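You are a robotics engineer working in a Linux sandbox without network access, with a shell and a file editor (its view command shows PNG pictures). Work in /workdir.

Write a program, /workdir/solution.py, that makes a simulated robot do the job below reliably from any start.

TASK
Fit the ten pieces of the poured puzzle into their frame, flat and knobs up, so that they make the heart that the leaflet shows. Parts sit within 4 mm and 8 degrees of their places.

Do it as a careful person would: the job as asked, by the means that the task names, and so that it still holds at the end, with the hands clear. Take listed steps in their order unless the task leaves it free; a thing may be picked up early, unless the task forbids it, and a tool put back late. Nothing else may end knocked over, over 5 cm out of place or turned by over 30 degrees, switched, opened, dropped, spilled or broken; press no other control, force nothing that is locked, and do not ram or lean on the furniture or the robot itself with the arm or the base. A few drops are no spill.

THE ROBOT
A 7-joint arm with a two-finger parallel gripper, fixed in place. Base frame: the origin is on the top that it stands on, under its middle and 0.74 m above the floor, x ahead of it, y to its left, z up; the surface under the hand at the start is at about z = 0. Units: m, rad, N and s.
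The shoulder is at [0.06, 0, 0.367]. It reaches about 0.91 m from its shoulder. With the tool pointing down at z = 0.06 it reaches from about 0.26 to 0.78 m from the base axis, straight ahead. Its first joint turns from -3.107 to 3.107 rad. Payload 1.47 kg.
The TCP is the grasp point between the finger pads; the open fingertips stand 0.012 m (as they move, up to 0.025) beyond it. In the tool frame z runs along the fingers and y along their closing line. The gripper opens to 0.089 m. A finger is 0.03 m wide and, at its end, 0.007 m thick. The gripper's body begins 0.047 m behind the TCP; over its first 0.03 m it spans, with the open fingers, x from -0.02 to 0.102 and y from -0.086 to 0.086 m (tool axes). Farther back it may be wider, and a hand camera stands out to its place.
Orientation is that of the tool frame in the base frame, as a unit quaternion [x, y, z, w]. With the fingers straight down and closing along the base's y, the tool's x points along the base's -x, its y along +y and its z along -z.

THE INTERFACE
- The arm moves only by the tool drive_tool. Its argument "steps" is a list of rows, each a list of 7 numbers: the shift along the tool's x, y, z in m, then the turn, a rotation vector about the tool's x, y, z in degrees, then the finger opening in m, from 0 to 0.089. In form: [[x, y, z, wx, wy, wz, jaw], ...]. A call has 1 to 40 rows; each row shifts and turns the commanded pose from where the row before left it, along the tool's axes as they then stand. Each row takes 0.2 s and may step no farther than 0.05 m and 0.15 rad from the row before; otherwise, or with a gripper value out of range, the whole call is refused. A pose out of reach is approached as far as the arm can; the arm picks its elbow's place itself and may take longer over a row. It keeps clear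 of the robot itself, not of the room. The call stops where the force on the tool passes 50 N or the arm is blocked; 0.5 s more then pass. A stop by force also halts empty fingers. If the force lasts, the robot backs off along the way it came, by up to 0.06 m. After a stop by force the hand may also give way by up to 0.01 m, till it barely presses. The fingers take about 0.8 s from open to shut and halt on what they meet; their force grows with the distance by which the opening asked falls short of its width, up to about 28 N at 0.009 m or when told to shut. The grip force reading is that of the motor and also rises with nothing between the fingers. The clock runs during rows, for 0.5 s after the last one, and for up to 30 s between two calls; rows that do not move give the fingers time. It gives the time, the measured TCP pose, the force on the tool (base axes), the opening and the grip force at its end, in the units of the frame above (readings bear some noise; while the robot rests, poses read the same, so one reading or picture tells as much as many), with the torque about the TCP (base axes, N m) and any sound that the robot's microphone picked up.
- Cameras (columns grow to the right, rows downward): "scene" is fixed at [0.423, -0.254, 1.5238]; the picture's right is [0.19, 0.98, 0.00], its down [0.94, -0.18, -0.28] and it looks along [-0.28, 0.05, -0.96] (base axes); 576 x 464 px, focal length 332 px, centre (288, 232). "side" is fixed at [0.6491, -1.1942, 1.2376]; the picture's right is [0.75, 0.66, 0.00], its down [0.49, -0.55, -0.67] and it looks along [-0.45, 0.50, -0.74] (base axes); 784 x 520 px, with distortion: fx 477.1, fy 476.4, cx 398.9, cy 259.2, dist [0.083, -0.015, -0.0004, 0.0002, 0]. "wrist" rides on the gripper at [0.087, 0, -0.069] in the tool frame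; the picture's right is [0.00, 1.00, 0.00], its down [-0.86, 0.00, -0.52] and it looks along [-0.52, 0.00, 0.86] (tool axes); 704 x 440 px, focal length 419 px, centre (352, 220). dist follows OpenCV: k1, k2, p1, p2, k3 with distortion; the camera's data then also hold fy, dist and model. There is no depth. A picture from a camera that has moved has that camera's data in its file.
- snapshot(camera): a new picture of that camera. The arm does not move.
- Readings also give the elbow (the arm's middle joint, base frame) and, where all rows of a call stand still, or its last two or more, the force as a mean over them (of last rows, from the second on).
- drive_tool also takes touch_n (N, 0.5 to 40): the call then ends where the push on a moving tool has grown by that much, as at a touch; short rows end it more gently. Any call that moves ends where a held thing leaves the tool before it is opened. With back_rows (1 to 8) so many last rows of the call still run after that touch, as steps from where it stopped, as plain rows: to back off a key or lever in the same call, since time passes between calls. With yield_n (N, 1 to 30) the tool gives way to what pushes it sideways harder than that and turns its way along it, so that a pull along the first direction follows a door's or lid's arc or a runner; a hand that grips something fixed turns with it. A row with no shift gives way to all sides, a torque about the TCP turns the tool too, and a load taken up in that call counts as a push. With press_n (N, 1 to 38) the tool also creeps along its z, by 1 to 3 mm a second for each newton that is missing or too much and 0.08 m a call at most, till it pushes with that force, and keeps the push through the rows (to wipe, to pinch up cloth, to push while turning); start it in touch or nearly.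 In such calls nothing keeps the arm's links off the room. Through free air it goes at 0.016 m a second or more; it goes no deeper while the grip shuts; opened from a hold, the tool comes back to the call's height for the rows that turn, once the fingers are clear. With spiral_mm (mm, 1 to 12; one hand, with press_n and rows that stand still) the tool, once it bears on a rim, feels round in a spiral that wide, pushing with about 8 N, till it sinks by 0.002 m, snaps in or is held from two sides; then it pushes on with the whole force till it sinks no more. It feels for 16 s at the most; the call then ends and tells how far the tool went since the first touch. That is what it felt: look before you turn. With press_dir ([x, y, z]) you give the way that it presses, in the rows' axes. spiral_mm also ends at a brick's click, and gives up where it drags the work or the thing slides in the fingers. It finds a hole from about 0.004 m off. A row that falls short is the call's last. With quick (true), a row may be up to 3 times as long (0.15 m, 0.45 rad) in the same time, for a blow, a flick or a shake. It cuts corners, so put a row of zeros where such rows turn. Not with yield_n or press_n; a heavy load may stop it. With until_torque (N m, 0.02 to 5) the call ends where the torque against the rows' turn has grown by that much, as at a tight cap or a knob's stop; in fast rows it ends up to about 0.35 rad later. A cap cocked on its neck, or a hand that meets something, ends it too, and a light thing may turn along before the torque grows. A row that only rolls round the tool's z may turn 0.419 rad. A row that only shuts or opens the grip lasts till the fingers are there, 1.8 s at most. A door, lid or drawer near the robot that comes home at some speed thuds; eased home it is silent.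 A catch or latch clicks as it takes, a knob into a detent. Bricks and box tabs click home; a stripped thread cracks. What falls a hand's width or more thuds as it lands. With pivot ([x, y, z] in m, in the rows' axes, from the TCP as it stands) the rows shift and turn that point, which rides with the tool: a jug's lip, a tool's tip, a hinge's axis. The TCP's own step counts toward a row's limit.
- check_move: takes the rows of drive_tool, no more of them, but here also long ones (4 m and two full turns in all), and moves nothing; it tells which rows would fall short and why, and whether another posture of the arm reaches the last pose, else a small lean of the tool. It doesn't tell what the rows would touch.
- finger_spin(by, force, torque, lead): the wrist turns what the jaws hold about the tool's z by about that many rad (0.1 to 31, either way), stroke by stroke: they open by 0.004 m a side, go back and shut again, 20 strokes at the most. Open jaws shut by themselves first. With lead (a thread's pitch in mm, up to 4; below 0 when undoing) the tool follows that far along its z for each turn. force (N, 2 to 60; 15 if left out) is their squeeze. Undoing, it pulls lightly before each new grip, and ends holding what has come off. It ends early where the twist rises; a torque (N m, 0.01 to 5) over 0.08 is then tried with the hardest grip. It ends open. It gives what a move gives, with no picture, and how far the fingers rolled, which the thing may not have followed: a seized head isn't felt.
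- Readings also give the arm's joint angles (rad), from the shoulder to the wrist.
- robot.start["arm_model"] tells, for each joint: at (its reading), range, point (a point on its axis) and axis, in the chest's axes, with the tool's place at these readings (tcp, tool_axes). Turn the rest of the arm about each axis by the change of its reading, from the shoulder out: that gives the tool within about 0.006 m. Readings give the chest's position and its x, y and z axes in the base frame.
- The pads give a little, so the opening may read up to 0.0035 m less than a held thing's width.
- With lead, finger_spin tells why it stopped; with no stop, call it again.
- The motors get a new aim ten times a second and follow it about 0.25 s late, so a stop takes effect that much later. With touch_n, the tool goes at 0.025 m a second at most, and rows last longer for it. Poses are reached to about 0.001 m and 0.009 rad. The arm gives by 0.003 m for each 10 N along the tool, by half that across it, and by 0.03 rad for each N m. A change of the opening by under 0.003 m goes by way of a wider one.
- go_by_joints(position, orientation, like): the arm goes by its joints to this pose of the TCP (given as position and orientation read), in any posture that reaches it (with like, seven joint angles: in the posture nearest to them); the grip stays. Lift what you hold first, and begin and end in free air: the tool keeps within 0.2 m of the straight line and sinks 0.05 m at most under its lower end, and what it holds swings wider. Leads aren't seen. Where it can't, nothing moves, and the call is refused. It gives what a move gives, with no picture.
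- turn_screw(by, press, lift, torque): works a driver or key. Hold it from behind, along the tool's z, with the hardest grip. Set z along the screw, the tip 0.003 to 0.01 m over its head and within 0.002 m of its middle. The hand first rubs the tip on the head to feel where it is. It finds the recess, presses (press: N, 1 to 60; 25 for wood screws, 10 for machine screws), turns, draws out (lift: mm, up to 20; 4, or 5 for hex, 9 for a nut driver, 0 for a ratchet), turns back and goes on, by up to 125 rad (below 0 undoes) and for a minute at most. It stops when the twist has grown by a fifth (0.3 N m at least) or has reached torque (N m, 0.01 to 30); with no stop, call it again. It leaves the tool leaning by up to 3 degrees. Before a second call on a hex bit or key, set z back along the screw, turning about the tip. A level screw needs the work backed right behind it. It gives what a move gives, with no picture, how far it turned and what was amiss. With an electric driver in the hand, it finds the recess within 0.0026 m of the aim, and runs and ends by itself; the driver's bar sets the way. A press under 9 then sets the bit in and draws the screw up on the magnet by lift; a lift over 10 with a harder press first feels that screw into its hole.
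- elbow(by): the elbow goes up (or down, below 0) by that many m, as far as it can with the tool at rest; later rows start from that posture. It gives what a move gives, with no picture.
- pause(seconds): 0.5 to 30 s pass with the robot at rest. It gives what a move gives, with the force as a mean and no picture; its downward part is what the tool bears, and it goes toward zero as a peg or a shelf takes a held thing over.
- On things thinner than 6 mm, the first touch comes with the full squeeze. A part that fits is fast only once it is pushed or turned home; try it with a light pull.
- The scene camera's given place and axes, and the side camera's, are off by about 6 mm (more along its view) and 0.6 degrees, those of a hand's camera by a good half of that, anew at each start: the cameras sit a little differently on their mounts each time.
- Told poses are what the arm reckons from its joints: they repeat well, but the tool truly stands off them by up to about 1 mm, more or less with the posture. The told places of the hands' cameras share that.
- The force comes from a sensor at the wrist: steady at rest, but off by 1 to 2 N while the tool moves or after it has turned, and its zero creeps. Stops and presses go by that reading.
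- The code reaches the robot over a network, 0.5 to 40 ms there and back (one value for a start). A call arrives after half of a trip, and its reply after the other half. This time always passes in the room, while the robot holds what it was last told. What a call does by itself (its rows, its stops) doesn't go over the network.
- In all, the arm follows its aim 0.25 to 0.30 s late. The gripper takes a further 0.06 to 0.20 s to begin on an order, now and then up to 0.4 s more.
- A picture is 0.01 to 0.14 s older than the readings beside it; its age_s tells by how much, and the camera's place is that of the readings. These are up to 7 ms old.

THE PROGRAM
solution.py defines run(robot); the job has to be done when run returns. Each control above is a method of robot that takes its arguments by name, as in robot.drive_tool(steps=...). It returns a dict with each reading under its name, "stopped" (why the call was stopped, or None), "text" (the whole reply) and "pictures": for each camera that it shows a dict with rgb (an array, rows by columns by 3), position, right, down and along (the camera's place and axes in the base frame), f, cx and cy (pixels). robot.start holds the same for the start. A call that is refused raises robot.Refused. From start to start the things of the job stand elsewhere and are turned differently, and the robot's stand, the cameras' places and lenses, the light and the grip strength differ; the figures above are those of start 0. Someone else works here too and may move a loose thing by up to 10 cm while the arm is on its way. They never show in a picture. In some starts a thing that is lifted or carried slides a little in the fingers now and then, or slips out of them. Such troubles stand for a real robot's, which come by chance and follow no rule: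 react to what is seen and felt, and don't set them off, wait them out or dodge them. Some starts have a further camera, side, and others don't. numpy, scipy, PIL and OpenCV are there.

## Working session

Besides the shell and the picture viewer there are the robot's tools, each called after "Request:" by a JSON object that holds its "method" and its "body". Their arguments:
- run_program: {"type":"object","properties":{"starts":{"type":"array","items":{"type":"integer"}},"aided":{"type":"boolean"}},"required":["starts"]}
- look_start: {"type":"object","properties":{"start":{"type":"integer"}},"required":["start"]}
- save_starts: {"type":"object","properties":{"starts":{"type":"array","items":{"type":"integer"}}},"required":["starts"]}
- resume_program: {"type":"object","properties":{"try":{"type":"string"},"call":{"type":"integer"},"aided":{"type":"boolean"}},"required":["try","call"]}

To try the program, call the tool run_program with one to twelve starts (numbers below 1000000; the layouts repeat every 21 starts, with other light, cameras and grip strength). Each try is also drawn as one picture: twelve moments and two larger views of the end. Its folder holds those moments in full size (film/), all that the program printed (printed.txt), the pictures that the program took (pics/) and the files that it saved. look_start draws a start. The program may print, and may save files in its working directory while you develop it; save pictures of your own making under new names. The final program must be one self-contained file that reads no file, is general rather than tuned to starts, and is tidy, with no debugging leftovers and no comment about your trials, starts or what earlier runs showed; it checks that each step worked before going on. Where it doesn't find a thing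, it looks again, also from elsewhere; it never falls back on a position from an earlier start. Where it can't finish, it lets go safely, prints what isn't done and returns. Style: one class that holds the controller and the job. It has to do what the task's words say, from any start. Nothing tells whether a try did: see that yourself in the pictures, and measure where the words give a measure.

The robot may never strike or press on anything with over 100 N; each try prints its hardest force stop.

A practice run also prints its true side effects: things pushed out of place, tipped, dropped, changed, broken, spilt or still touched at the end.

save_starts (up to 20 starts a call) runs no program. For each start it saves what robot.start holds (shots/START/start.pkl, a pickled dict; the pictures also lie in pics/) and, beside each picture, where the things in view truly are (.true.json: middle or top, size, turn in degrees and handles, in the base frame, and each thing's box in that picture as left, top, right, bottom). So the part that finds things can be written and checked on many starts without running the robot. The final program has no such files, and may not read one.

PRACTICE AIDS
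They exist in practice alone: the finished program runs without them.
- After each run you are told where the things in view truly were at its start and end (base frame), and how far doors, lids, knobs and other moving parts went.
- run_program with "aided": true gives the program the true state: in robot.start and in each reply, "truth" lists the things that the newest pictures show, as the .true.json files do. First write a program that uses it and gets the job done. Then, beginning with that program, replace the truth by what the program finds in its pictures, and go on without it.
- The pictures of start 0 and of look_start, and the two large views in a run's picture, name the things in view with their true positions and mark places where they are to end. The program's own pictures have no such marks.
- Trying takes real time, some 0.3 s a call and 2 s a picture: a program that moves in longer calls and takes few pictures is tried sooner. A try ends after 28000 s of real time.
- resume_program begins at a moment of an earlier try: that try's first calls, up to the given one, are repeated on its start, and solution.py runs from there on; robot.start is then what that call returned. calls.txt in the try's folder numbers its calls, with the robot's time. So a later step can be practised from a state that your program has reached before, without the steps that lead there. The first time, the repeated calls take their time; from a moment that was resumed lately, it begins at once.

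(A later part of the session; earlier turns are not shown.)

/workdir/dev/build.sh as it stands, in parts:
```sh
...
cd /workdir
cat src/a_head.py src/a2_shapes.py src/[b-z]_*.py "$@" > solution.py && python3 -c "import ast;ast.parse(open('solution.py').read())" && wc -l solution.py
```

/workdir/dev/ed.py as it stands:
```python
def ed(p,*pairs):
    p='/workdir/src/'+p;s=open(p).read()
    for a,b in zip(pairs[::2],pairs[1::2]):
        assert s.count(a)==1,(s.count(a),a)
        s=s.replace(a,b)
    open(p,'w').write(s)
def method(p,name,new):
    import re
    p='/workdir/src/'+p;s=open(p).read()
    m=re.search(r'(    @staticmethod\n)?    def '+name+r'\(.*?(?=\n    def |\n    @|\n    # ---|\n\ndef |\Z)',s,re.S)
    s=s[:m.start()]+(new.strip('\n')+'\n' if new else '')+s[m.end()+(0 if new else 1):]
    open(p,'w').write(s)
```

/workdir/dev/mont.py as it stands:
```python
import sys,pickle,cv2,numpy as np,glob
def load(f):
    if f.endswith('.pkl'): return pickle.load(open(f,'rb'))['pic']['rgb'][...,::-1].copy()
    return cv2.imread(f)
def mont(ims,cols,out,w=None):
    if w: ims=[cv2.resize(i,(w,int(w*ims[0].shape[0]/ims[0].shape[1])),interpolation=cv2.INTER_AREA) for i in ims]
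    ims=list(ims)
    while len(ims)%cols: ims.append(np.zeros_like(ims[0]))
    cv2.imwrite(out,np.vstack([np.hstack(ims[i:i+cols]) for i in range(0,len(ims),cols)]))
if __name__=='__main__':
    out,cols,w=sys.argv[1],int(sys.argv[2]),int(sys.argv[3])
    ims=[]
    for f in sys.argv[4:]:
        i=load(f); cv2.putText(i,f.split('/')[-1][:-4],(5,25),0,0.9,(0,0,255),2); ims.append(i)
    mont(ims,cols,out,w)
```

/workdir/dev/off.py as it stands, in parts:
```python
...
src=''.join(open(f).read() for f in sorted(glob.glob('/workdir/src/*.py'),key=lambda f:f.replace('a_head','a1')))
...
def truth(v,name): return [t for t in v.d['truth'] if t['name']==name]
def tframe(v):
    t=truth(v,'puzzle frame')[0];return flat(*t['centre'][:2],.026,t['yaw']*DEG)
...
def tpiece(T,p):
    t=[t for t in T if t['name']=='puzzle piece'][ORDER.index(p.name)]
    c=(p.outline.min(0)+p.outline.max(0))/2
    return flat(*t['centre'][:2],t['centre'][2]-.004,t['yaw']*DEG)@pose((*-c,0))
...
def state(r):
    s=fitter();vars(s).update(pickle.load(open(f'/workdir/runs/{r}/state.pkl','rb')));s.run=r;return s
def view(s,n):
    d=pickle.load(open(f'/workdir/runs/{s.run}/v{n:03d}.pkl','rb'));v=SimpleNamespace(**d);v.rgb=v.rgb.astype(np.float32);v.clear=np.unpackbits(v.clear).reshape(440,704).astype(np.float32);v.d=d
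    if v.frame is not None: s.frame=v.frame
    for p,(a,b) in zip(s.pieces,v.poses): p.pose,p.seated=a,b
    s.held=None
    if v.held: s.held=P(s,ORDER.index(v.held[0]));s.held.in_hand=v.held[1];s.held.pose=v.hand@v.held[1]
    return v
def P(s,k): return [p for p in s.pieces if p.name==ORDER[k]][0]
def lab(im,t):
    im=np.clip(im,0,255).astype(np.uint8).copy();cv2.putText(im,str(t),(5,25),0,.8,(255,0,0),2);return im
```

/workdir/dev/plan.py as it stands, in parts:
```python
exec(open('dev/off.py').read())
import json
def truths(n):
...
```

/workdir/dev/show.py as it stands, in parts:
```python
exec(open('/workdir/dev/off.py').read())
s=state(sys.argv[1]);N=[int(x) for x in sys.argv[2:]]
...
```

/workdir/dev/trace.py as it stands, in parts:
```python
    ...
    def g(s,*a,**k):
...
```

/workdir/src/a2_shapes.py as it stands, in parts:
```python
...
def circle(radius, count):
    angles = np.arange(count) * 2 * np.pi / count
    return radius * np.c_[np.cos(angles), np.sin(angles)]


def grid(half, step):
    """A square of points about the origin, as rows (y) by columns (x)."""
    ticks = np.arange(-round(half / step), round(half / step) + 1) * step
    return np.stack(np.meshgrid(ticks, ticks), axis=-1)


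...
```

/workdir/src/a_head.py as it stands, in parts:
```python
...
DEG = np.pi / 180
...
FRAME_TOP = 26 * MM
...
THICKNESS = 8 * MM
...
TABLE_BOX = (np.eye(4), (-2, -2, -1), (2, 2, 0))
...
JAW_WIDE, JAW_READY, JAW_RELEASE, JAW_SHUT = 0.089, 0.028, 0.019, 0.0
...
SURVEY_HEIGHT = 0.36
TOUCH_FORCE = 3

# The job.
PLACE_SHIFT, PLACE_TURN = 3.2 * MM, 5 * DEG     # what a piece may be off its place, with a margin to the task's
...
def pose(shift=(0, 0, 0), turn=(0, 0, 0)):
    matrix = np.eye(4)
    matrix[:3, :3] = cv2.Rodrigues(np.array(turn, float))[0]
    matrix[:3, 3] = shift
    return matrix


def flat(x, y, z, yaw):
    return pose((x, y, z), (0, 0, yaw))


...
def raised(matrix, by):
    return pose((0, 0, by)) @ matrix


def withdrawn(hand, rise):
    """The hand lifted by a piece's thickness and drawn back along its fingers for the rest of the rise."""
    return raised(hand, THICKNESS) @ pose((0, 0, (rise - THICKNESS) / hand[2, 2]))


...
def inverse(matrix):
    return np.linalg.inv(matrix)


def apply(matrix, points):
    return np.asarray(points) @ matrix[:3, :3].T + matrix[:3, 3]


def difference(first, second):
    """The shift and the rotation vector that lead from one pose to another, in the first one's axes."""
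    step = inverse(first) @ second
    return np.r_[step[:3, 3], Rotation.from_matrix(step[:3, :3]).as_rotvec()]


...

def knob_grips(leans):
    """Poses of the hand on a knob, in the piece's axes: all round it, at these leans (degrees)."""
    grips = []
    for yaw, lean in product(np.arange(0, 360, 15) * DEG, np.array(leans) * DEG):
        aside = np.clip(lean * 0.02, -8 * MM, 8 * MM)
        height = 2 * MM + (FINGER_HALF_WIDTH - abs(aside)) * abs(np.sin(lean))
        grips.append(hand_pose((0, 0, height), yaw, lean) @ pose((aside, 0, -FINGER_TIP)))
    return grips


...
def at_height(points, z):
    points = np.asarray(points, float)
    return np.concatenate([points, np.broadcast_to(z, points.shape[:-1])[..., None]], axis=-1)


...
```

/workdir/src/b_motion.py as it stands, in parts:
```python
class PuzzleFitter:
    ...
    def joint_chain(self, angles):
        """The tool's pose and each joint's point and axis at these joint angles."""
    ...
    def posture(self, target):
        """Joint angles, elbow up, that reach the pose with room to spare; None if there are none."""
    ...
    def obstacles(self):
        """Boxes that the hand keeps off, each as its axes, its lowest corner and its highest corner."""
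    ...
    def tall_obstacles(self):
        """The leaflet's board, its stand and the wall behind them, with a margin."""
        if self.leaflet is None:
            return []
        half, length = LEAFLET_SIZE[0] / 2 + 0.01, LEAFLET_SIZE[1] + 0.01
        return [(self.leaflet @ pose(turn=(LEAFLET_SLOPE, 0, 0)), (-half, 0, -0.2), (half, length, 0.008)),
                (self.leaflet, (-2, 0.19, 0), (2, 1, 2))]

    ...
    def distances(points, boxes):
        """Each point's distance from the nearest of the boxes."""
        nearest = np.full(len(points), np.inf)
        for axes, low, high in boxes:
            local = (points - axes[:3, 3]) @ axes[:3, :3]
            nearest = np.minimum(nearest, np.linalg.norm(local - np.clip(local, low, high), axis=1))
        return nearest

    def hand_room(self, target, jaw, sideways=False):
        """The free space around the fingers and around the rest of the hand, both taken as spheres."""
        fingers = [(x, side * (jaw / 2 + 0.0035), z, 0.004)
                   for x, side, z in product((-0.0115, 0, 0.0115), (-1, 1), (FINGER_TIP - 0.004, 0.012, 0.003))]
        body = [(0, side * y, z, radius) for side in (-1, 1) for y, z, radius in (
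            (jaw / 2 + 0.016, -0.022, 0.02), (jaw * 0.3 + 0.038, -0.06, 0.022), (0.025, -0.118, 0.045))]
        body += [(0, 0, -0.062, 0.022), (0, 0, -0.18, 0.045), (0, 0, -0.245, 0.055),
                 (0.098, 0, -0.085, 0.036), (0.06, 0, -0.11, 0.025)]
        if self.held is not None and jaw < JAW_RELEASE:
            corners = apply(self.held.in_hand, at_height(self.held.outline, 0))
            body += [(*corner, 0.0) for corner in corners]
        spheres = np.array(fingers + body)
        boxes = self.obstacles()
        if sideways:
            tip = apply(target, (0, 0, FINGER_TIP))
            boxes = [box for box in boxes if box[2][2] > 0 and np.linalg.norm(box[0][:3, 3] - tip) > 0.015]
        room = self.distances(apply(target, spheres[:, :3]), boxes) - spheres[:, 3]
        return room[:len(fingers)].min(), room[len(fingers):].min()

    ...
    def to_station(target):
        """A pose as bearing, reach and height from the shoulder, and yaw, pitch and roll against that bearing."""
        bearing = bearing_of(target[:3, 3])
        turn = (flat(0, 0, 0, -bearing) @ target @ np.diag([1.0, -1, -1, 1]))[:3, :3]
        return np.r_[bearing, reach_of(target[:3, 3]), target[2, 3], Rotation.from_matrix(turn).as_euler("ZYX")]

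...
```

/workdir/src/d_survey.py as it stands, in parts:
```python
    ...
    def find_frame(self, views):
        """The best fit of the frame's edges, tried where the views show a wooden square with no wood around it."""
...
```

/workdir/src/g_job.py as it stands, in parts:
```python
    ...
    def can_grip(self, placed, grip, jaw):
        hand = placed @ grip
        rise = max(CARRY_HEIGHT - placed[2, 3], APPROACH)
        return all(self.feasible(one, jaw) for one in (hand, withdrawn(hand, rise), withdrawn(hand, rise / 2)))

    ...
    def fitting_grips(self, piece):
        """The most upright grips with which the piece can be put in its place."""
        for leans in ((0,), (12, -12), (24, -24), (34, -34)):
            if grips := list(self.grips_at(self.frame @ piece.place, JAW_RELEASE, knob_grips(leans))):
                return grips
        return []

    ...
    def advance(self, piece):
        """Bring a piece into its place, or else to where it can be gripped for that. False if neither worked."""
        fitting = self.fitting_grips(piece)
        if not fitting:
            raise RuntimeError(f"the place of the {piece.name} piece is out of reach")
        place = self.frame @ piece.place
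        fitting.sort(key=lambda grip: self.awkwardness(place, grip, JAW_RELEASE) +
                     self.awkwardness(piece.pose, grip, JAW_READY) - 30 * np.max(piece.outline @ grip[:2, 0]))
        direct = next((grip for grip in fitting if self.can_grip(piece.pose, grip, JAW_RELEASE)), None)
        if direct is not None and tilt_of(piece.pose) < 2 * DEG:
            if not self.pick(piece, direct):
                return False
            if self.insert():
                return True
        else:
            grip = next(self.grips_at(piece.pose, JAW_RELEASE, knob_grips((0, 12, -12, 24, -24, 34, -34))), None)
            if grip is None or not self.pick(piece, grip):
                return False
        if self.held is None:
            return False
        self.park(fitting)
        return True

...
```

View /workdir/v/m1.png

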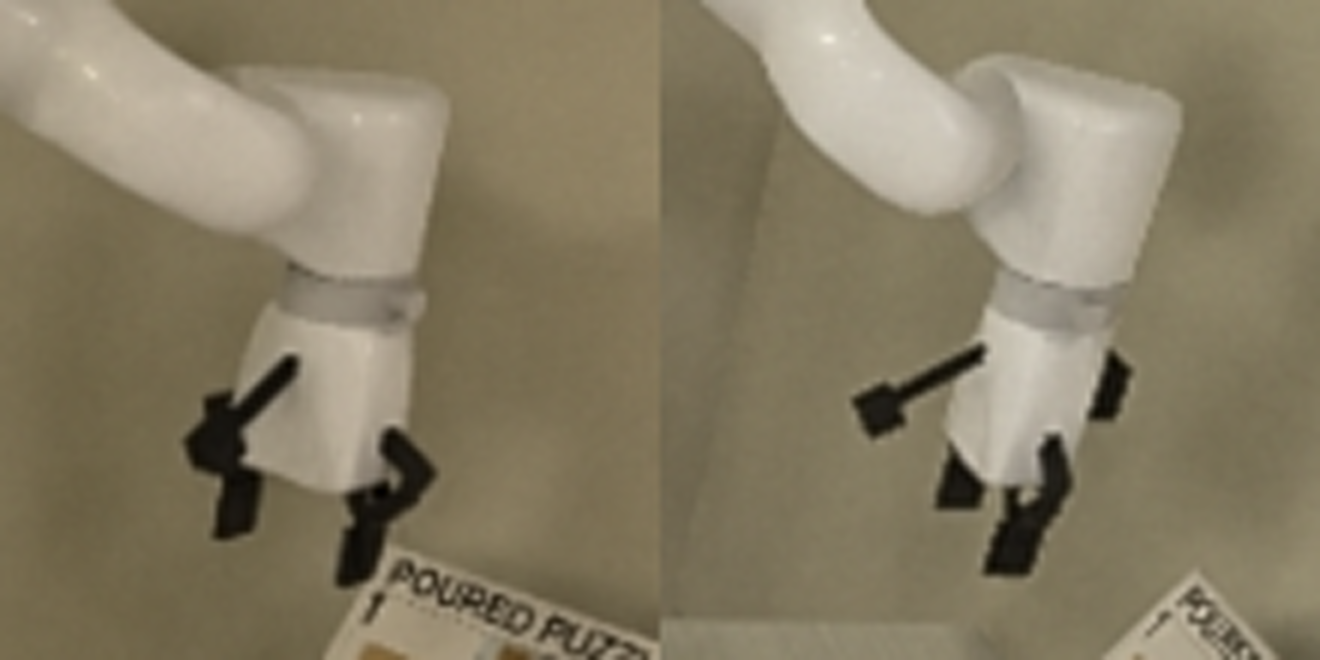

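```bash
cd /workdir && python3 - <<'E'
exec(open('/workdir/dev/ed.py').read())
ed('b_motion.py','(0.098, 0, -0.085, 0.036), (0.06, 0, -0.11, 0.025)','(0.096, 0, -0.083, 0.024), (0.06, 0, -0.11, 0.022)')
ed('a_head.py','''TOUCH_FORCE = 3
''','''TOUCH_FORCE = 3
LEANS = ((0,), (12, -12), (18, -18), (24, -24), (34, -34), (45, -45))   # of the hand on a knob, in degrees
''')
ed('g_job.py','for leans in ((0,), (12, -12), (24, -24), (34, -34)):','for leans in LEANS:','knob_grips((0, 12, -12, 24, -24, 34, -34))','knob_grips(sum(LEANS, ()))')
E
cat > t.py <<'E'
import sys;a=sys.argv[1:];ims=[]
for n in a:
    sys.argv=['x',n]
    exec(open('dev/plan.py').read())
    pos=np.array([tpiece(T['puzzle piece'],p)[:3,3] for p in s.pieces]);G=knob_grips(sum(LEANS,()))
    im=np.full((450,800,3),255,np.uint8);q=lambda w:tuple((apply(inverse(s.leaflet),w)[:2]*(600,-600)+(400,130)).astype(int).tolist())
    for w in at_height(grid(.9,.03).reshape(-1,2),THICKNESS):
        if np.linalg.norm(pos-w,axis=1).min()>.1 or s.distances(w[None],[b for b in s.obstacles() if b is not TABLE_BOX])[0]<.03: continue
        pl=flat(*w,0);g=next((g for g in G if s.can_grip(pl,g,JAW_RELEASE)),None)
        cv2.circle(im,q(w),7,(255,0,0) if g is None else (0,200,0) if g[2,2]<-.999 else (0,0,255) if g[2,2]<-.9 else (255,160,0),-1)
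    for w in pos: cv2.circle(im,q(w),4,(0,0,0),-1)
    for A,lo,hi in s.obstacles():
        if hi[2]>.05 or lo[2]==-FRAME_TOP: cv2.polylines(im,[cv2.convexHull(np.array([q(apply(A,c)) for c in product(*zip(lo,hi))]))],True,(0,0,0))
    ims.append(lab(im,n))
mont(ims,1,f'v/g{a[0]}.png')
E
(python3 t.py 17 6 & python3 t.py 11 9; wait); python3 dev/mont.py v/m1.png 2 800 v/g17.png v/g11.png
```

```text
11 5 p8(r0.11 y-6 p24 room16) p2(r0.18 y3 p12 room22)
17 7 p3(r0.20 y-6 p12 room22) p4(r0.19 y-7 p12 room22) p2(r0.20 y1 p12 room23) FAIL p0 [ 0.47 -0.63]
9 5 p7(r0.80 y4 p-24 room23)
6 5 p8(r0.25 y2 p24 room8) p0(r0.72 y-6 p-12 room20) p9(r0.75 y3 p-12 room22)
```

View /workdir/v/m1.png

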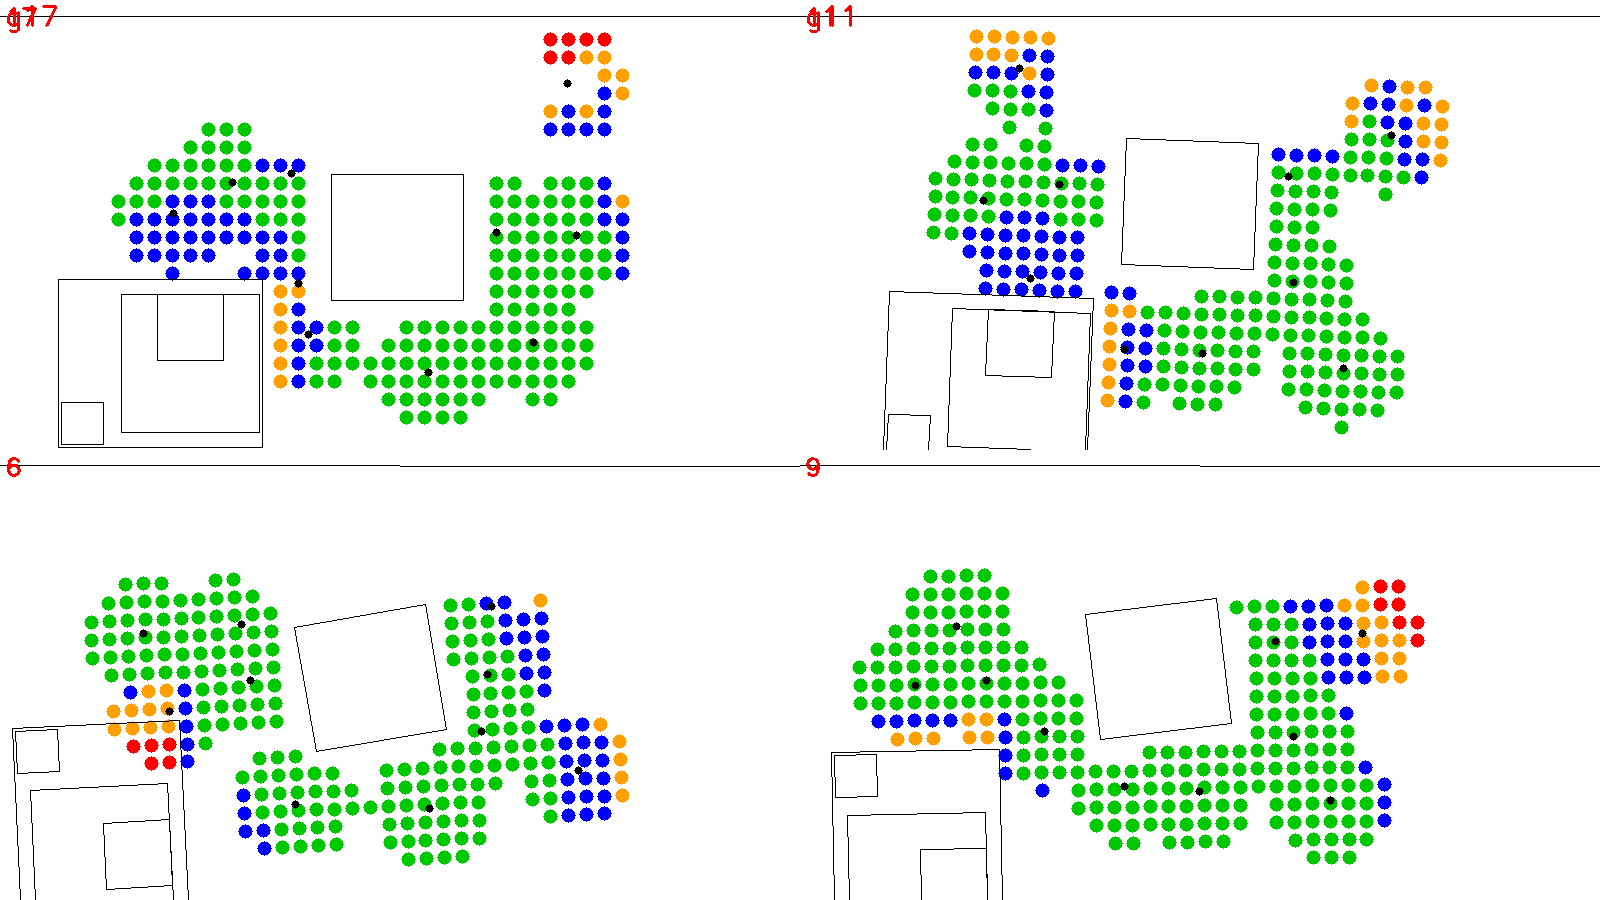

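```bash
cd /workdir && cat > t.py <<'E'
import sys;sys.argv=['x','17']
exec(open('dev/plan.py').read())
p=P(s,0);p.pose=tpiece(T['puzzle piece'],p)
for lean in (12,18,24,34,45):
    for g in knob_grips((lean,)):
        h=p.pose@g;q=s.posture(h)
        if q is not None and s.hand_room(h,JAW_RELEASE)[1]>-.012:
            pts=s.joint_chain(q)[1];w=withdrawn(h,.058)
            print(lean,s.to_station(h)[3:]/DEG,np.array(s.hand_room(h,JAW_RELEASE))*1e3,np.array(s.hand_room(w,JAW_RELEASE))*1e3,np.array(s.hand_room(raised(h,.058),JAW_RELEASE))*1e3,s.posture(raised(h,.058)) is not None,s.distances(np.linspace(pts[3],pts[4],5),s.tall_obstacles()).min().round(3))
E
python3 t.py
```

```text
17 8 p3(r0.20 y-6 p12 room22) p4(r0.19 y-7 p12 room22) p2(r0.20 y1 p12 room23) FAIL p0 [ 0.47 -0.63]
12 [-34.85 -12.     0.  ] [  2.88 -10.96] [ 31.99 -20.15] [42.61 -9.88] True 0.099
18 [ 40.29 -18.     0.  ] [  4.   -10.94] [34.16  0.41] [38.91 -8.32] True 0.14
24 [ 55.38 -24.     0.  ] [ 3.   -7.84] [40.59 14.57] [41.37  5.63] True 0.155
34 [ 55.67 -34.     0.  ] [ 2.93 -7.72] [40.4  22.55] [41.26 12.61] True 0.17
45 [ 55.96 -45.     0.  ] [ 2.91 -4.33] [40.59 36.81] [41.16 12.66] True 0.185
```

```bash
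cd /workdir && cat > t.py <<'E'
import sys;sys.argv=['x','17']
exec(open('dev/plan.py').read().replace("import json","import json;exec(src.replace('> 0.640','> 0.646').replace('np.arange(0, 360, 15)','np.arange(0, 360, 5)'))"))
p=P(s,0);p.pose=tpiece(T['puzzle piece'],p)
for lean in (12,18,24,29,34,40,45):
    for g in knob_grips((lean,)):
        h=p.pose@g
        if s.hand_room(h,JAW_RELEASE)[1]>-.006 and (q:=s.posture(h)) is not None:
            pts=s.joint_chain(q)[1];w=withdrawn(h,.058)
            print(lean,s.to_station(h)[3:]/DEG,np.array(s.hand_room(h,JAW_RELEASE))*1e3,np.array(s.hand_room(w,JAW_RELEASE))*1e3,np.linalg.norm(pts[4]-pts[0]).round(3),q)
E
python3 t.py
```

```text
17 17 p3(r0.20 y-1 p12 room22) p4(r0.19 y-2 p12 room22) p2(r0.20 y1 p12 room23) p0(r0.74 y66 p-34 room2)
18 [ 60.32 -18.     0.  ] [ 2.82 -5.8 ] [41.83 15.28] 0.646 [-1.09  1.44  0.05  0.6   0.29  0.98 -1.28]
24 [ 60.39 -24.     0.  ] [ 2.84 -5.43] [42.12 18.06] 0.638 [-1.12  1.37  0.07  0.76  0.41  0.88 -1.41]
24 [ 65.4 -24.    0. ] [ 2.8  -2.67] [42.75 21.63] 0.645 [-1.13  1.45  0.07  0.61  0.4   0.99 -1.47]
29 [ 60.54 -29.     0.  ] [ 2.89 -4.81] [42.46 22.13] 0.633 [-1.15  1.34  0.09  0.84  0.52  0.84 -1.52]
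29 [ 65.56 -29.     0.  ] [ 2.86 -0.87] [43.66 26.37] 0.642 [-1.16  1.41  0.08  0.7   0.5   0.95 -1.57]
34 [ 60.69 -34.     0.  ] [ 2.74 -3.22] [42.84 27.31] 0.63 [-1.18  1.32  0.11  0.89  0.63  0.82 -1.64]
34 [ 65.71 -34.    -0.  ] [2.66 1.59] [44.66 32.04] 0.639 [-1.19  1.39  0.1   0.75  0.6   0.93 -1.67]
40 [ 60.87 -40.     0.  ] [ 2.62 -0.7 ] [43.35 34.83] 0.627 [-1.22  1.32  0.14  0.92  0.76  0.82 -1.77]
40 [ 65.9 -40.    0. ] [2.46 4.74] [46.03 39.98] 0.638 [-1.22  1.4   0.12  0.77  0.72  0.94 -1.78]
45 [ 55.96 -45.     0.  ] [ 2.91 -4.33] [40.59 36.81] 0.615 [-1.25  1.27  0.17  1.05  0.92  0.72 -1.88]
45 [ 61.01 -45.     0.  ] [2.59 1.42] [44.07 42.22] 0.626 [-1.25  1.33  0.15  0.93  0.86  0.83 -1.87]
45 [ 66.04 -45.     0.  ] [2.37 7.21] [47.63 47.65] 0.638 [-1.25  1.42  0.14  0.77  0.8   0.96 -1.86]
```

```bash
cd /workdir && python3 - <<'E'
exec(open('/workdir/dev/ed.py').read())
ed('b_motion.py','''            (jaw / 2 + 0.016, -0.022, 0.02), (jaw * 0.3 + 0.038, -0.06, 0.022), (0.025, -0.118, 0.045))]''',
'''            (jaw / 2 + 0.016, -0.022, 0.02), (jaw / 2 + 0.024, -0.05, 0.022), (0.03, -0.085, 0.028),
            (0.014, -0.12, 0.043))]''')
ed('a_head.py','def knob_grips(leans):','def knob_grips(leans, step=15):','np.arange(0, 360, 15) * DEG, np.array(leans)','np.arange(0, 360, step) * DEG, np.array(leans)')
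ed('g_job.py','knob_grips(sum(LEANS, ()))','knob_grips(sum(LEANS, ()), step=5)')
E
(python3 dev/plan.py $(seq 0 10) > /tmp/p1 2>&1 & python3 dev/plan.py $(seq 11 20) > /tmp/p2 2>&1; wait); cat /tmp/p1 /tmp/p2; dev/build.sh dev/trace.py
```

```text
0 4
1 3
2 6 p0(r0.77 y0 p-18 room23)
3 7 p8(r0.14 y0 p18 room23) p2(r0.21 y-1 p12 room23)
4 6 p2(r0.18 y-22 p12 room7) p0(r0.72 y-2 p-12 room22)
5 6 p0(r0.79 y1 p-24 room24) p9(r0.72 y2 p-12 room22)
6 5 p8(r0.25 y7 p24 room9) p0(r0.72 y-1 p-12 room22) p9(r0.75 y-2 p-12 room22)
7 3 p8(r0.12 y-1 p24 room7)
8 3 p4(r0.19 y2 p12 room22)
9 4 p7(r0.80 y-1 p-24 room23)
10 4 p5(r0.21 y-0 p12 room15) p2(r0.13 y1 p18 room15)
11 7 p8(r0.11 y-2 p24 room18) p2(r0.18 y-2 p12 room22)
12 4 p8(r0.19 y-38 p12 room9) p0(r0.75 y1 p-12 room22)
13 7 p2(r0.19 y-2 p12 room22) p0(r0.72 y2 p-12 room22)
14 5 p8(r0.14 y-1 p18 room18) p0(r0.74 y0 p-12 room22)
15 5 p8(r0.16 y-41 p18 room7) p0(r0.77 y2 p-18 room23)
16 5 p8(r0.14 y2 p18 room23) p1(r0.74 y-2 p-12 room20)
17 8 p3(r0.20 y-1 p12 room22) p4(r0.19 y-2 p12 room22) p2(r0.20 y1 p12 room23) p0(r0.75 y60 p-24 room5)
18 5 p6(r0.78 y2 p-24 room23) p0(r0.79 y2 p-24 room23)
19 5 p6(r0.73 y1 p-12 room22) p1(r0.79 y1 p-24 room23)
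20 3 p0(r0.76 y0 p-18 room23)
1375 solution.py
```

Request:
{"method": "run_program", "body": {"starts": [17,6,7,9,10,11], "aided": true}}

```text
start 17: the program ran to its end; ended at 575 s after 338 calls; force stops 0; side effects: none; picture: runs/012_start17/film.png
truly, at the start (base frame, m): puzzle frame middle [0.209, -0.345, 0.013], turned -90.0 degrees; puzzle piece middle [0.462, -0.629, 0.012], turned 163.0 degrees; puzzle piece middle [0.22, -0.512, 0.012], turned 74.0 degrees; puzzle piece middle [0.042, -0.197, 0.012], turned -3.0 degrees; puzzle piece middle [0.141, -0.177, 0.012], turned 166.0 degrees; puzzle piece middle [0.25, 0.026, 0.012], turned 61.0 degrees; puzzle piece middle [0.318, -0.169, 0.012], turned 4.0 degrees; puzzle piece middle [-0.026, -0.399, 0.012], turned -119.0 degrees; puzzle piece middle [0.035, -0.572, 0.012], turned -162.0 degrees; puzzle piece middle [0.305, -0.069, 0.012], turned 81.0 degrees; puzzle piece middle [0.215, -0.646, 0.012], turned -114.0 degrees; puzzle leaflet middle [0.489, -0.35, 0.133], turned -90.0 degrees
truly, at the end (base frame, m): puzzle frame middle [0.209, -0.345, 0.013], turned -90.0 degrees; puzzle piece middle [0.242, -0.279, 0.032], turned -90.0 degrees; puzzle piece middle [0.262, -0.312, 0.032], turned -90.0 degrees; puzzle piece middle [0.223, -0.323, 0.032], turned -90.0 degrees; puzzle piece middle [0.155, -0.322, 0.032], turned -90.0 degrees; puzzle piece middle [0.198, -0.295, 0.032], turned -90.0 degrees; puzzle piece middle [0.214, -0.366, 0.032], turned -89.0 degrees; puzzle piece middle [0.154, -0.371, 0.032], turned -90.0 degrees; puzzle piece middle [0.26, -0.369, 0.032], turned -90.0 degrees; puzzle piece middle [0.204, -0.408, 0.032], turned -90.0 degrees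; puzzle piece middle [0.255, -0.41, 0.032], turned -90.0 degrees; puzzle leaflet middle [0.489, -0.35, 0.133], turned -90.0 degrees
All ten pieces lie in their places.
clock 574.9 calls 338 pics 105 cpu 54 tries [2, 1, 2, 1, 1, 2, 2, 1, 1, 1]

start 6: the program ran to its end; ended at 562 s after 344 calls; force stops 0; side effects: none; picture: runs/012_start6/film.png
truly, at the start (base frame, m): puzzle frame middle [0.461, 0.275, 0.013], turned 7.0 degrees; puzzle piece middle [0.669, 0.381, 0.012], turned -79.0 degrees; puzzle piece middle [0.643, 0.175, 0.012], turned 43.0 degrees; puzzle piece middle [0.259, 0.285, 0.012], turned -80.0 degrees; puzzle piece middle [0.083, 0.375, 0.012], turned -106.0 degrees; puzzle piece middle [0.325, 0.072, 0.012], turned -114.0 degrees; puzzle piece middle [0.249, 0.375, 0.012], turned 168.0 degrees; puzzle piece middle [0.646, 0.277, 0.012], turned -159.0 degrees; puzzle piece middle [0.548, 0.053, 0.012], turned 137.0 degrees; puzzle piece middle [0.127, 0.239, 0.012], turned 107.0 degrees; puzzle piece middle [0.797, 0.107, 0.012], turned 71.0 degrees
truly, at the end (base frame, m): puzzle frame middle [0.461, 0.275, 0.013], turned 7.0 degrees; puzzle piece middle [0.392, 0.301, 0.032], turned 6.0 degrees; puzzle piece middle [0.422, 0.324, 0.032], turned 7.0 degrees; puzzle piece middle [0.438, 0.287, 0.032], turned 6.0 degrees; puzzle piece middle [0.445, 0.219, 0.032], turned 7.0 degrees; puzzle piece middle [0.414, 0.258, 0.032], turned 7.0 degrees; puzzle piece middle [0.482, 0.283, 0.032], turned 7.0 degrees; puzzle piece middle [0.493, 0.223, 0.032], turned 7.0 degrees; puzzle piece middle [0.48, 0.328, 0.032], turned 6.0 degrees; puzzle piece middle [0.524, 0.276, 0.032], turned 7.0 degrees; puzzle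 piece middle [0.521, 0.329, 0.032], turned 6.0 degrees
All ten pieces lie in their places.
clock 562.2 calls 344 pics 110 cpu 56 tries [1, 1, 1, 2, 1, 1, 2, 3, 1, 1]

start 7: the program ran to its end; ended at 481 s after 293 calls; force stops 0; side effects: none; picture: runs/012_start7/film.png
truly, at the start (base frame, m): puzzle frame middle [0.379, -0.098, 0.013], turned -46.0 degrees; puzzle piece middle [0.443, -0.28, 0.012], turned 66.0 degrees; puzzle piece middle [0.543, -0.212, 0.012], turned -120.0 degrees; puzzle piece middle [0.557, -0.04, 0.012], turned 101.0 degrees; puzzle piece middle [0.233, 0.143, 0.012], turned -139.0 degrees; puzzle piece middle [0.295, 0.338, 0.012], turned 77.0 degrees; puzzle piece middle [0.214, 0.248, 0.012], turned 135.0 degrees; puzzle piece middle [0.687, -0.208, 0.012], turned 60.0 degrees; puzzle piece middle [0.314, 0.083, 0.012], turned -3.0 degrees; puzzle piece middle [0.172, 0.054, 0.012], turned 46.0 degrees; puzzle piece middle [0.545, -0.378, 0.012], turned -111.0 degrees
truly, at the end (base frame, m): puzzle frame middle [0.379, -0.098, 0.013], turned -46.0 degrees; puzzle piece middle [0.358, -0.028, 0.032], turned -46.0 degrees; puzzle piece middle [0.394, -0.037, 0.032], turned -46.0 degrees; puzzle piece middle [0.375, -0.073, 0.032], turned -46.0 degrees; puzzle piece middle [0.324, -0.119, 0.032], turned -46.0 degrees; puzzle piece middle [0.337, -0.07, 0.032], turned -47.0 degrees; puzzle piece middle [0.398, -0.111, 0.032], turned -46.0 degrees; puzzle piece middle [0.358, -0.155, 0.032], turned -46.0 degrees; puzzle piece middle [0.433, -0.08, 0.032], turned -46.0 degrees; puzzle piece middle [0.419, -0.147, 0.032], turned -46.0 degrees; puzzle piece middle [0.459, -0.114, 0.032], turned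 -47.0 degrees; puzzle leaflet middle [0.59, 0.164, 0.133], turned -46.0 degrees
All ten pieces lie in their places.
clock 481.3 calls 293 pics 94 cpu 44 tries [1, 1, 1, 2, 1, 1, 1, 1, 1, 1]

start 9: the program ran to its end; ended at 541 s after 324 calls; force stops 0; side effects: none; picture: runs/012_start9/film.png
truly, at the start (base frame, m): puzzle frame middle [0.408, 0.35, 0.013], turned 6.0 degrees; puzzle piece middle [0.689, 0.122, 0.012], turned -138.0 degrees; puzzle piece middle [0.474, 0.146, 0.012], turned 152.0 degrees; puzzle piece middle [0.352, 0.158, 0.012], turned -153.0 degrees; puzzle piece middle [0.077, 0.434, 0.012], turned -157.0 degrees; puzzle piece middle [0.215, 0.248, 0.012], turned -33.0 degrees; puzzle piece middle [0.119, 0.334, 0.012], turned -151.0 degrees; puzzle piece middle [0.595, 0.398, 0.012], turned -171.0 degrees; puzzle piece middle [0.749, 0.403, 0.012], turned -86.0 degrees; puzzle piece middle [0.001, 0.324, 0.012], turned -57.0 degrees; puzzle piece middle [0.633, 0.236, 0.012], turned -24.0 degrees; puzzle leaflet middle [0.481, 0.597, 0.133], turned -1.0 degrees
truly, at the end (base frame, m): puzzle frame middle [0.353, 0.363, 0.013], turned 8.0 degrees; puzzle piece middle [0.284, 0.387, 0.032], turned 8.0 degrees; puzzle piece middle [0.313, 0.411, 0.032], turned 7.0 degrees; puzzle piece middle [0.329, 0.375, 0.032], turned 7.0 degrees; puzzle piece middle [0.337, 0.307, 0.032], turned 8.0 degrees; puzzle piece middle [0.304, 0.346, 0.032], turned 7.0 degrees; puzzle piece middle [0.373, 0.37, 0.032], turned 8.0 degrees; puzzle piece middle [0.386, 0.312, 0.032], turned 8.0 degrees; puzzle piece middle [0.369, 0.417, 0.032], turned 8.0 degrees; puzzle piece middle [0.416, 0.366, 0.032], turned 8.0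 degrees; puzzle piece middle [0.412, 0.417, 0.032], turned 7.0 degrees
All ten pieces lie in their places.
clock 540.7 calls 324 pics 106 cpu 50 tries [2, 1, 1, 1, 1, 1, 1, 1, 1, 2]

start 10: the program ran to its end; ended at 486 s after 322 calls; force stops 0; side effects: none; picture: runs/012_start10/film.png
truly, at the start (base frame, m): puzzle frame middle [0.413, 0.074, 0.013], turned -39.0 degrees; puzzle piece middle [0.713, -0.119, 0.012], turned -33.0 degrees; puzzle piece middle [0.536, -0.098, 0.012], turned 74.0 degrees; puzzle piece middle [0.174, 0.055, 0.012], turned 6.0 degrees; puzzle piece middle [0.198, 0.311, 0.012], turned 64.0 degrees; puzzle piece middle [0.308, -0.076, 0.012], turned 29.0 degrees; puzzle piece middle [0.199, 0.161, 0.012], turned 54.0 degrees; puzzle piece middle [0.651, -0.054, 0.012], turned -100.0 degrees; puzzle piece middle [0.443, -0.255, 0.012], turned -81.0 degrees; puzzle piece middle [0.282, 0.196, 0.012], turned 25.0 degrees; puzzle piece middle [0.384, -0.141, 0.012], turned 44.0 degrees; dabbing brush middle [0.666, -0.374, 0.028], turned -45.0 degrees
truly, at the end (base frame, m): puzzle frame middle [0.413, 0.073, 0.013], turned -39.0 degrees; puzzle piece middle [0.383, 0.141, 0.032], turned -39.0 degrees; puzzle piece middle [0.421, 0.136, 0.032], turned -40.0 degrees; puzzle piece middle [0.405, 0.099, 0.032], turned -39.0 degrees; puzzle piece middle [0.36, 0.047, 0.032], turned -40.0 degrees; puzzle piece middle [0.367, 0.096, 0.032], turned -39.0 degrees; puzzle piece middle [0.432, 0.063, 0.032], turned -39.0 degrees; puzzle piece middle [0.397, 0.014, 0.032], turned -40.0 degrees; puzzle piece middle [0.463, 0.098, 0.032], turned -39.0 degrees; puzzle piece middle [0.457, 0.029, 0.032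], turned -39.0 degrees; puzzle piece middle [0.493, 0.069, 0.032], turned -39.0 degrees; puzzle leaflet middle [0.636, 0.201, 0.133], turned -46.0 degrees
All ten pieces lie in their places.
clock 486.4 calls 322 pics 108 cpu 50 tries [1, 1, 1, 1, 2, 2, 1, 1, 1, 1]

start 11: the program ran to its end; ended at 526 s after 325 calls; force stops 0; side effects: none; picture: runs/012_start11/film.png
truly, at the start (base frame, m): puzzle frame middle [0.303, -0.275, 0.013], turned -90.0 degrees; puzzle piece middle [0.039, -0.543, 0.012], turned -99.0 degrees; puzzle piece middle [0.176, -0.455, 0.012], turned -21.0 degrees; puzzle piece middle [0.051, -0.176, 0.012], turned 17.0 degrees; puzzle piece middle [0.304, 0.073, 0.012], turned 172.0 degrees; puzzle piece middle [0.327, -0.056, 0.012], turned -61.0 degrees; puzzle piece middle [0.52, 0.018, 0.012], turned 48.0 degrees; puzzle piece middle [0.345, -0.443, 0.012], turned -103.0 degrees; puzzle piece middle [0.054, -0.304, 0.012], turned -61.0 degrees; puzzle piece middle [0.168, -0.019, 0.012], turned -59.0 degrees; puzzle piece middle [0.432, -0.608, 0.012], turned -94.0 degrees; puzzle leaflet middle [0.527, -0.284, 0.133], turned -88.0 degrees
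truly, at the end (base frame, m): puzzle frame middle [0.303, -0.275, 0.013], turned -90.0 degrees; puzzle piece middle [0.337, -0.209, 0.032], turned -90.0 degrees; puzzle piece middle [0.356, -0.241, 0.032], turned -90.0 degrees; puzzle piece middle [0.318, -0.254, 0.032], turned -90.0 degrees; puzzle piece middle [0.25, -0.252, 0.032], turned -90.0 degrees; puzzle piece middle [0.292, -0.225, 0.032], turned -90.0 degrees; puzzle piece middle [0.308, -0.296, 0.032], turned -89.0 degrees; puzzle piece middle [0.249, -0.301, 0.032], turned -90.0 degrees; puzzle piece middle [0.354, -0.3, 0.032], turned -90.0 degrees; puzzle piece middle [0.297, -0.337, 0.032], turned -91.0 degrees; puzzle piece middle [0.348, -0.342, 0.032], turned -91.0 degrees; puzzle leaflet middle [0.527, -0.284, 0.133], turned -88.0 degrees
All ten pieces lie in their places.
clock 526.1 calls 325 pics 106 cpu 51 tries [1, 1, 1, 2, 1, 2, 1, 1, 1, 1]
```

```bash
cd /workdir; cat runs/012_start9/printed.txt; tail -3 runs/012_start9/calls.txt | cut -c1-300; cat > dev/sum.py <<'E'
exec(open('/workdir/dev/off.py').read())
import re
for r in sorted(glob.glob(f'/workdir/runs/{sys.argv[1]}*/log.txt')):
    r=r.split('/')[-2];L=open(f'/workdir/runs/{r}/log.txt').read();s=state(r);N=len(glob.glob(f'/workdir/runs/{r}/v*.pkl'));v=view(s,N-1)
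    x=''
    if v.truth and len(truth(v,'puzzle piece'))==10:
        E=np.array([difference(tframe(v)@p.place,tpiece(v.truth,p)) for p in s.pieces]);x=f'true max {np.linalg.norm(E[:,:2],axis=1).max()*1e3:.1f}mm z{abs(E[:,2]).max()*1e3:.1f} {abs(E[:,5]).max()/DEG:.0f}deg'
    print('==',r,x,'lower',*[f'{float(a)*1e3:.1f}' for a in re.findall(r'lower .*-> (\S+)',L)])
    for l in L.split('\n'):
        if re.search(r'left the tool|SHORT|REFUSED|NO ROUTE|^ *locate ->|-> False|find_frame.*None|STOP(?!.*as much as)',l) and not re.match(r' *(advance|insert) ->',l) or ('-s' in sys.argv and 'SLID' in l): print('  ',re.sub(' +',' ',l)[:190])
E
python3 dev/sum.py 012 -s; grep -n -B6 -A6 "find_frame" runs/012_start9/log.txt | tail -16 | cut -c1-150
```

```text
All ten pieces lie in their places.
clock 540.7 calls 324 pics 106 cpu 50 tries [2, 1, 1, 1, 1, 1, 1, 1, 1, 2]
322 537.2 s drive_tool
323 537.2 s snapshot
324 540.7 s drive_tool
== 012_start10 true max 2.2mm z0.0 1deg lower -0.3 -0.4 0.2 0.7 0.1 -1.0 -0.6 -0.4 -0.1 0.5 1.1 -0.2
    follow_held #88 -> True [0.67 0.68 0.68 0.67 0.6 ] [ 0.01 0.01 -0.07 -0.06 0.02 -11.96] SLID
== 012_start11 true max 1.9mm z0.0 1deg lower 0.7 0.3 0.6 -0.2 -0.4 -0.7 -1.1 -1.4 -0.4 -0.3 0.2 0.8
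    follow_held #44 -> True [0.75 0.75 0.75 0.75 0.66] [ 0.07 -0.09 0.35 1.25 0.03 -2.57] SLID
== 012_start17 true max 1.4mm z0.0 1deg lower 0.3 0.8 -0.4 0.3 -0.4 0.1 -0.7 0.1 -0.4 0.4 -0.3 1.4 0.2 0.5
    follow_held #27 -> True [0.72 0.62 0.63 0.14 0.74] [ 0.57 -0.97 -0.63 -4.88 0.58 -0.9 ] SLID
    follow_held #54 -> True [0.21 0.84 0.84 0.84 0.77] [-0.06 -0.02 -3.5 0.03 -0.56 32.15] SLID
    follow_held #101 -> True [0.29 0.82 0.81 0.81 0.73] [ 0.06 -0.04 -4.81 -0.19 0.08 -9.59] SLID
== 012_start6 true max 1.6mm z0.0 1deg lower 0.0 -0.7 -0.2 -0.5 -0.3 -1.1 -1.1 -0.0 -0.1 -0.9 2.0 0.5 -0.7
    follow_held #66 -> True [0.47 0.79 0.79 0.79 0.7 ] [ -0.04 -0.01 -0.64 0.18 -0.12 -59.5 ] SLID
    pick -> False 
   locate -> True (741.8 87.7 8.5 y65.0 t4.0)
    follow_held #93 -> True [0.24 0.63 0.63 0.63 0.55] [ -0.02 0. -4.16 -0.11 -0.11 -27.89] SLID
    follow_held #106 -> True [0.22 0.2 0.69 0.7 0.62] [ 0.03 0.01 -6.6 0.21 -0.07 1.82] SLID
== 012_start7 true max 1.9mm z0.0 1deg lower 0.8 -0.1 -0.8 -1.0 0.2 -0.4 -0.8 -0.3 2.0 1.5 0.6
== 012_start9 true max 1.7mm z0.0 1deg lower 0.1 -0.6 -0.1 -0.1 -0.4 -0.5 -1.2 0.1 0.2 -0.4 -0.4 1.3
    follow_held #29 -> True [0.33 0.56 0.56 0.56 0.52] [ 0.11 0.11 0.36 -0.36 0.1 -74.63] SLID
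    follow_held #35 -> True [-0.04 0.01 0.85 0.84 0.76] [ -0.02 -0.04 -10.26 -0.02 0.1 -7.23] SLID
    follow_held #63 -> True [0.22 0.75 0.75 0.74 0.66] [ 0.03 0.02 -5.38 0.18 -0.01 -1.24] SLID
    follow_held #72 -> True [0.63 0.75 0.75 0.75 0.69] [-0.06 -0. -0.13 -0.29 -0.37 51.75] SLID
    follow_held #98 -> True [0.46 0.88 0.87 0.87 0.76] [ 0.06 -0.01 -6.17 0.1 0.02 -33.34] SLID
8-    fit_frame #14 s=0.99 [-3.45 -3.7   1.85  5.63  0.73  1.25]
9-  calibrate -> True [ 2.39  0.34  2.64 -3.7  -0.31 -0.68]
--
39-      STOP call89 stopped in row 6: the force on the tool changed by as much as was asked; the commanded pose now lies on the row's line, as far al
40-    lower (580.4 160.5 35.0 y21.4 t0.1) -> 0.0001 
41-  park -> None 
42-advance -> True 
43-inspect @call91
44-  fit_frame #31 s=0.00 [-0.23  0.98  0.01  0.03 -0.01  1.29]
45:  find_frame [#31] -> (353.2 363.7 26.0 y7.7 t0.0) 
46-  fit_frame #32 s=0.99 [ 0.47  0.   -0.2   2.68  0.23  0.09]
47-inspect -> None 
48-advance <p3> @call96
49-  pick <p3> (0.0 0.0 27.0 y-45.0 t0.0) @call96
50-    follow_marbling [#33] <p3> s=0.95 [ 2.31 -0.84  0.2  -0.55  0.32 31.42]
51-    fit_piece #33 <p3> s=0.93 [ 0.19 -0.28  0.12 -0.05 -0.1  -2.23]
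```

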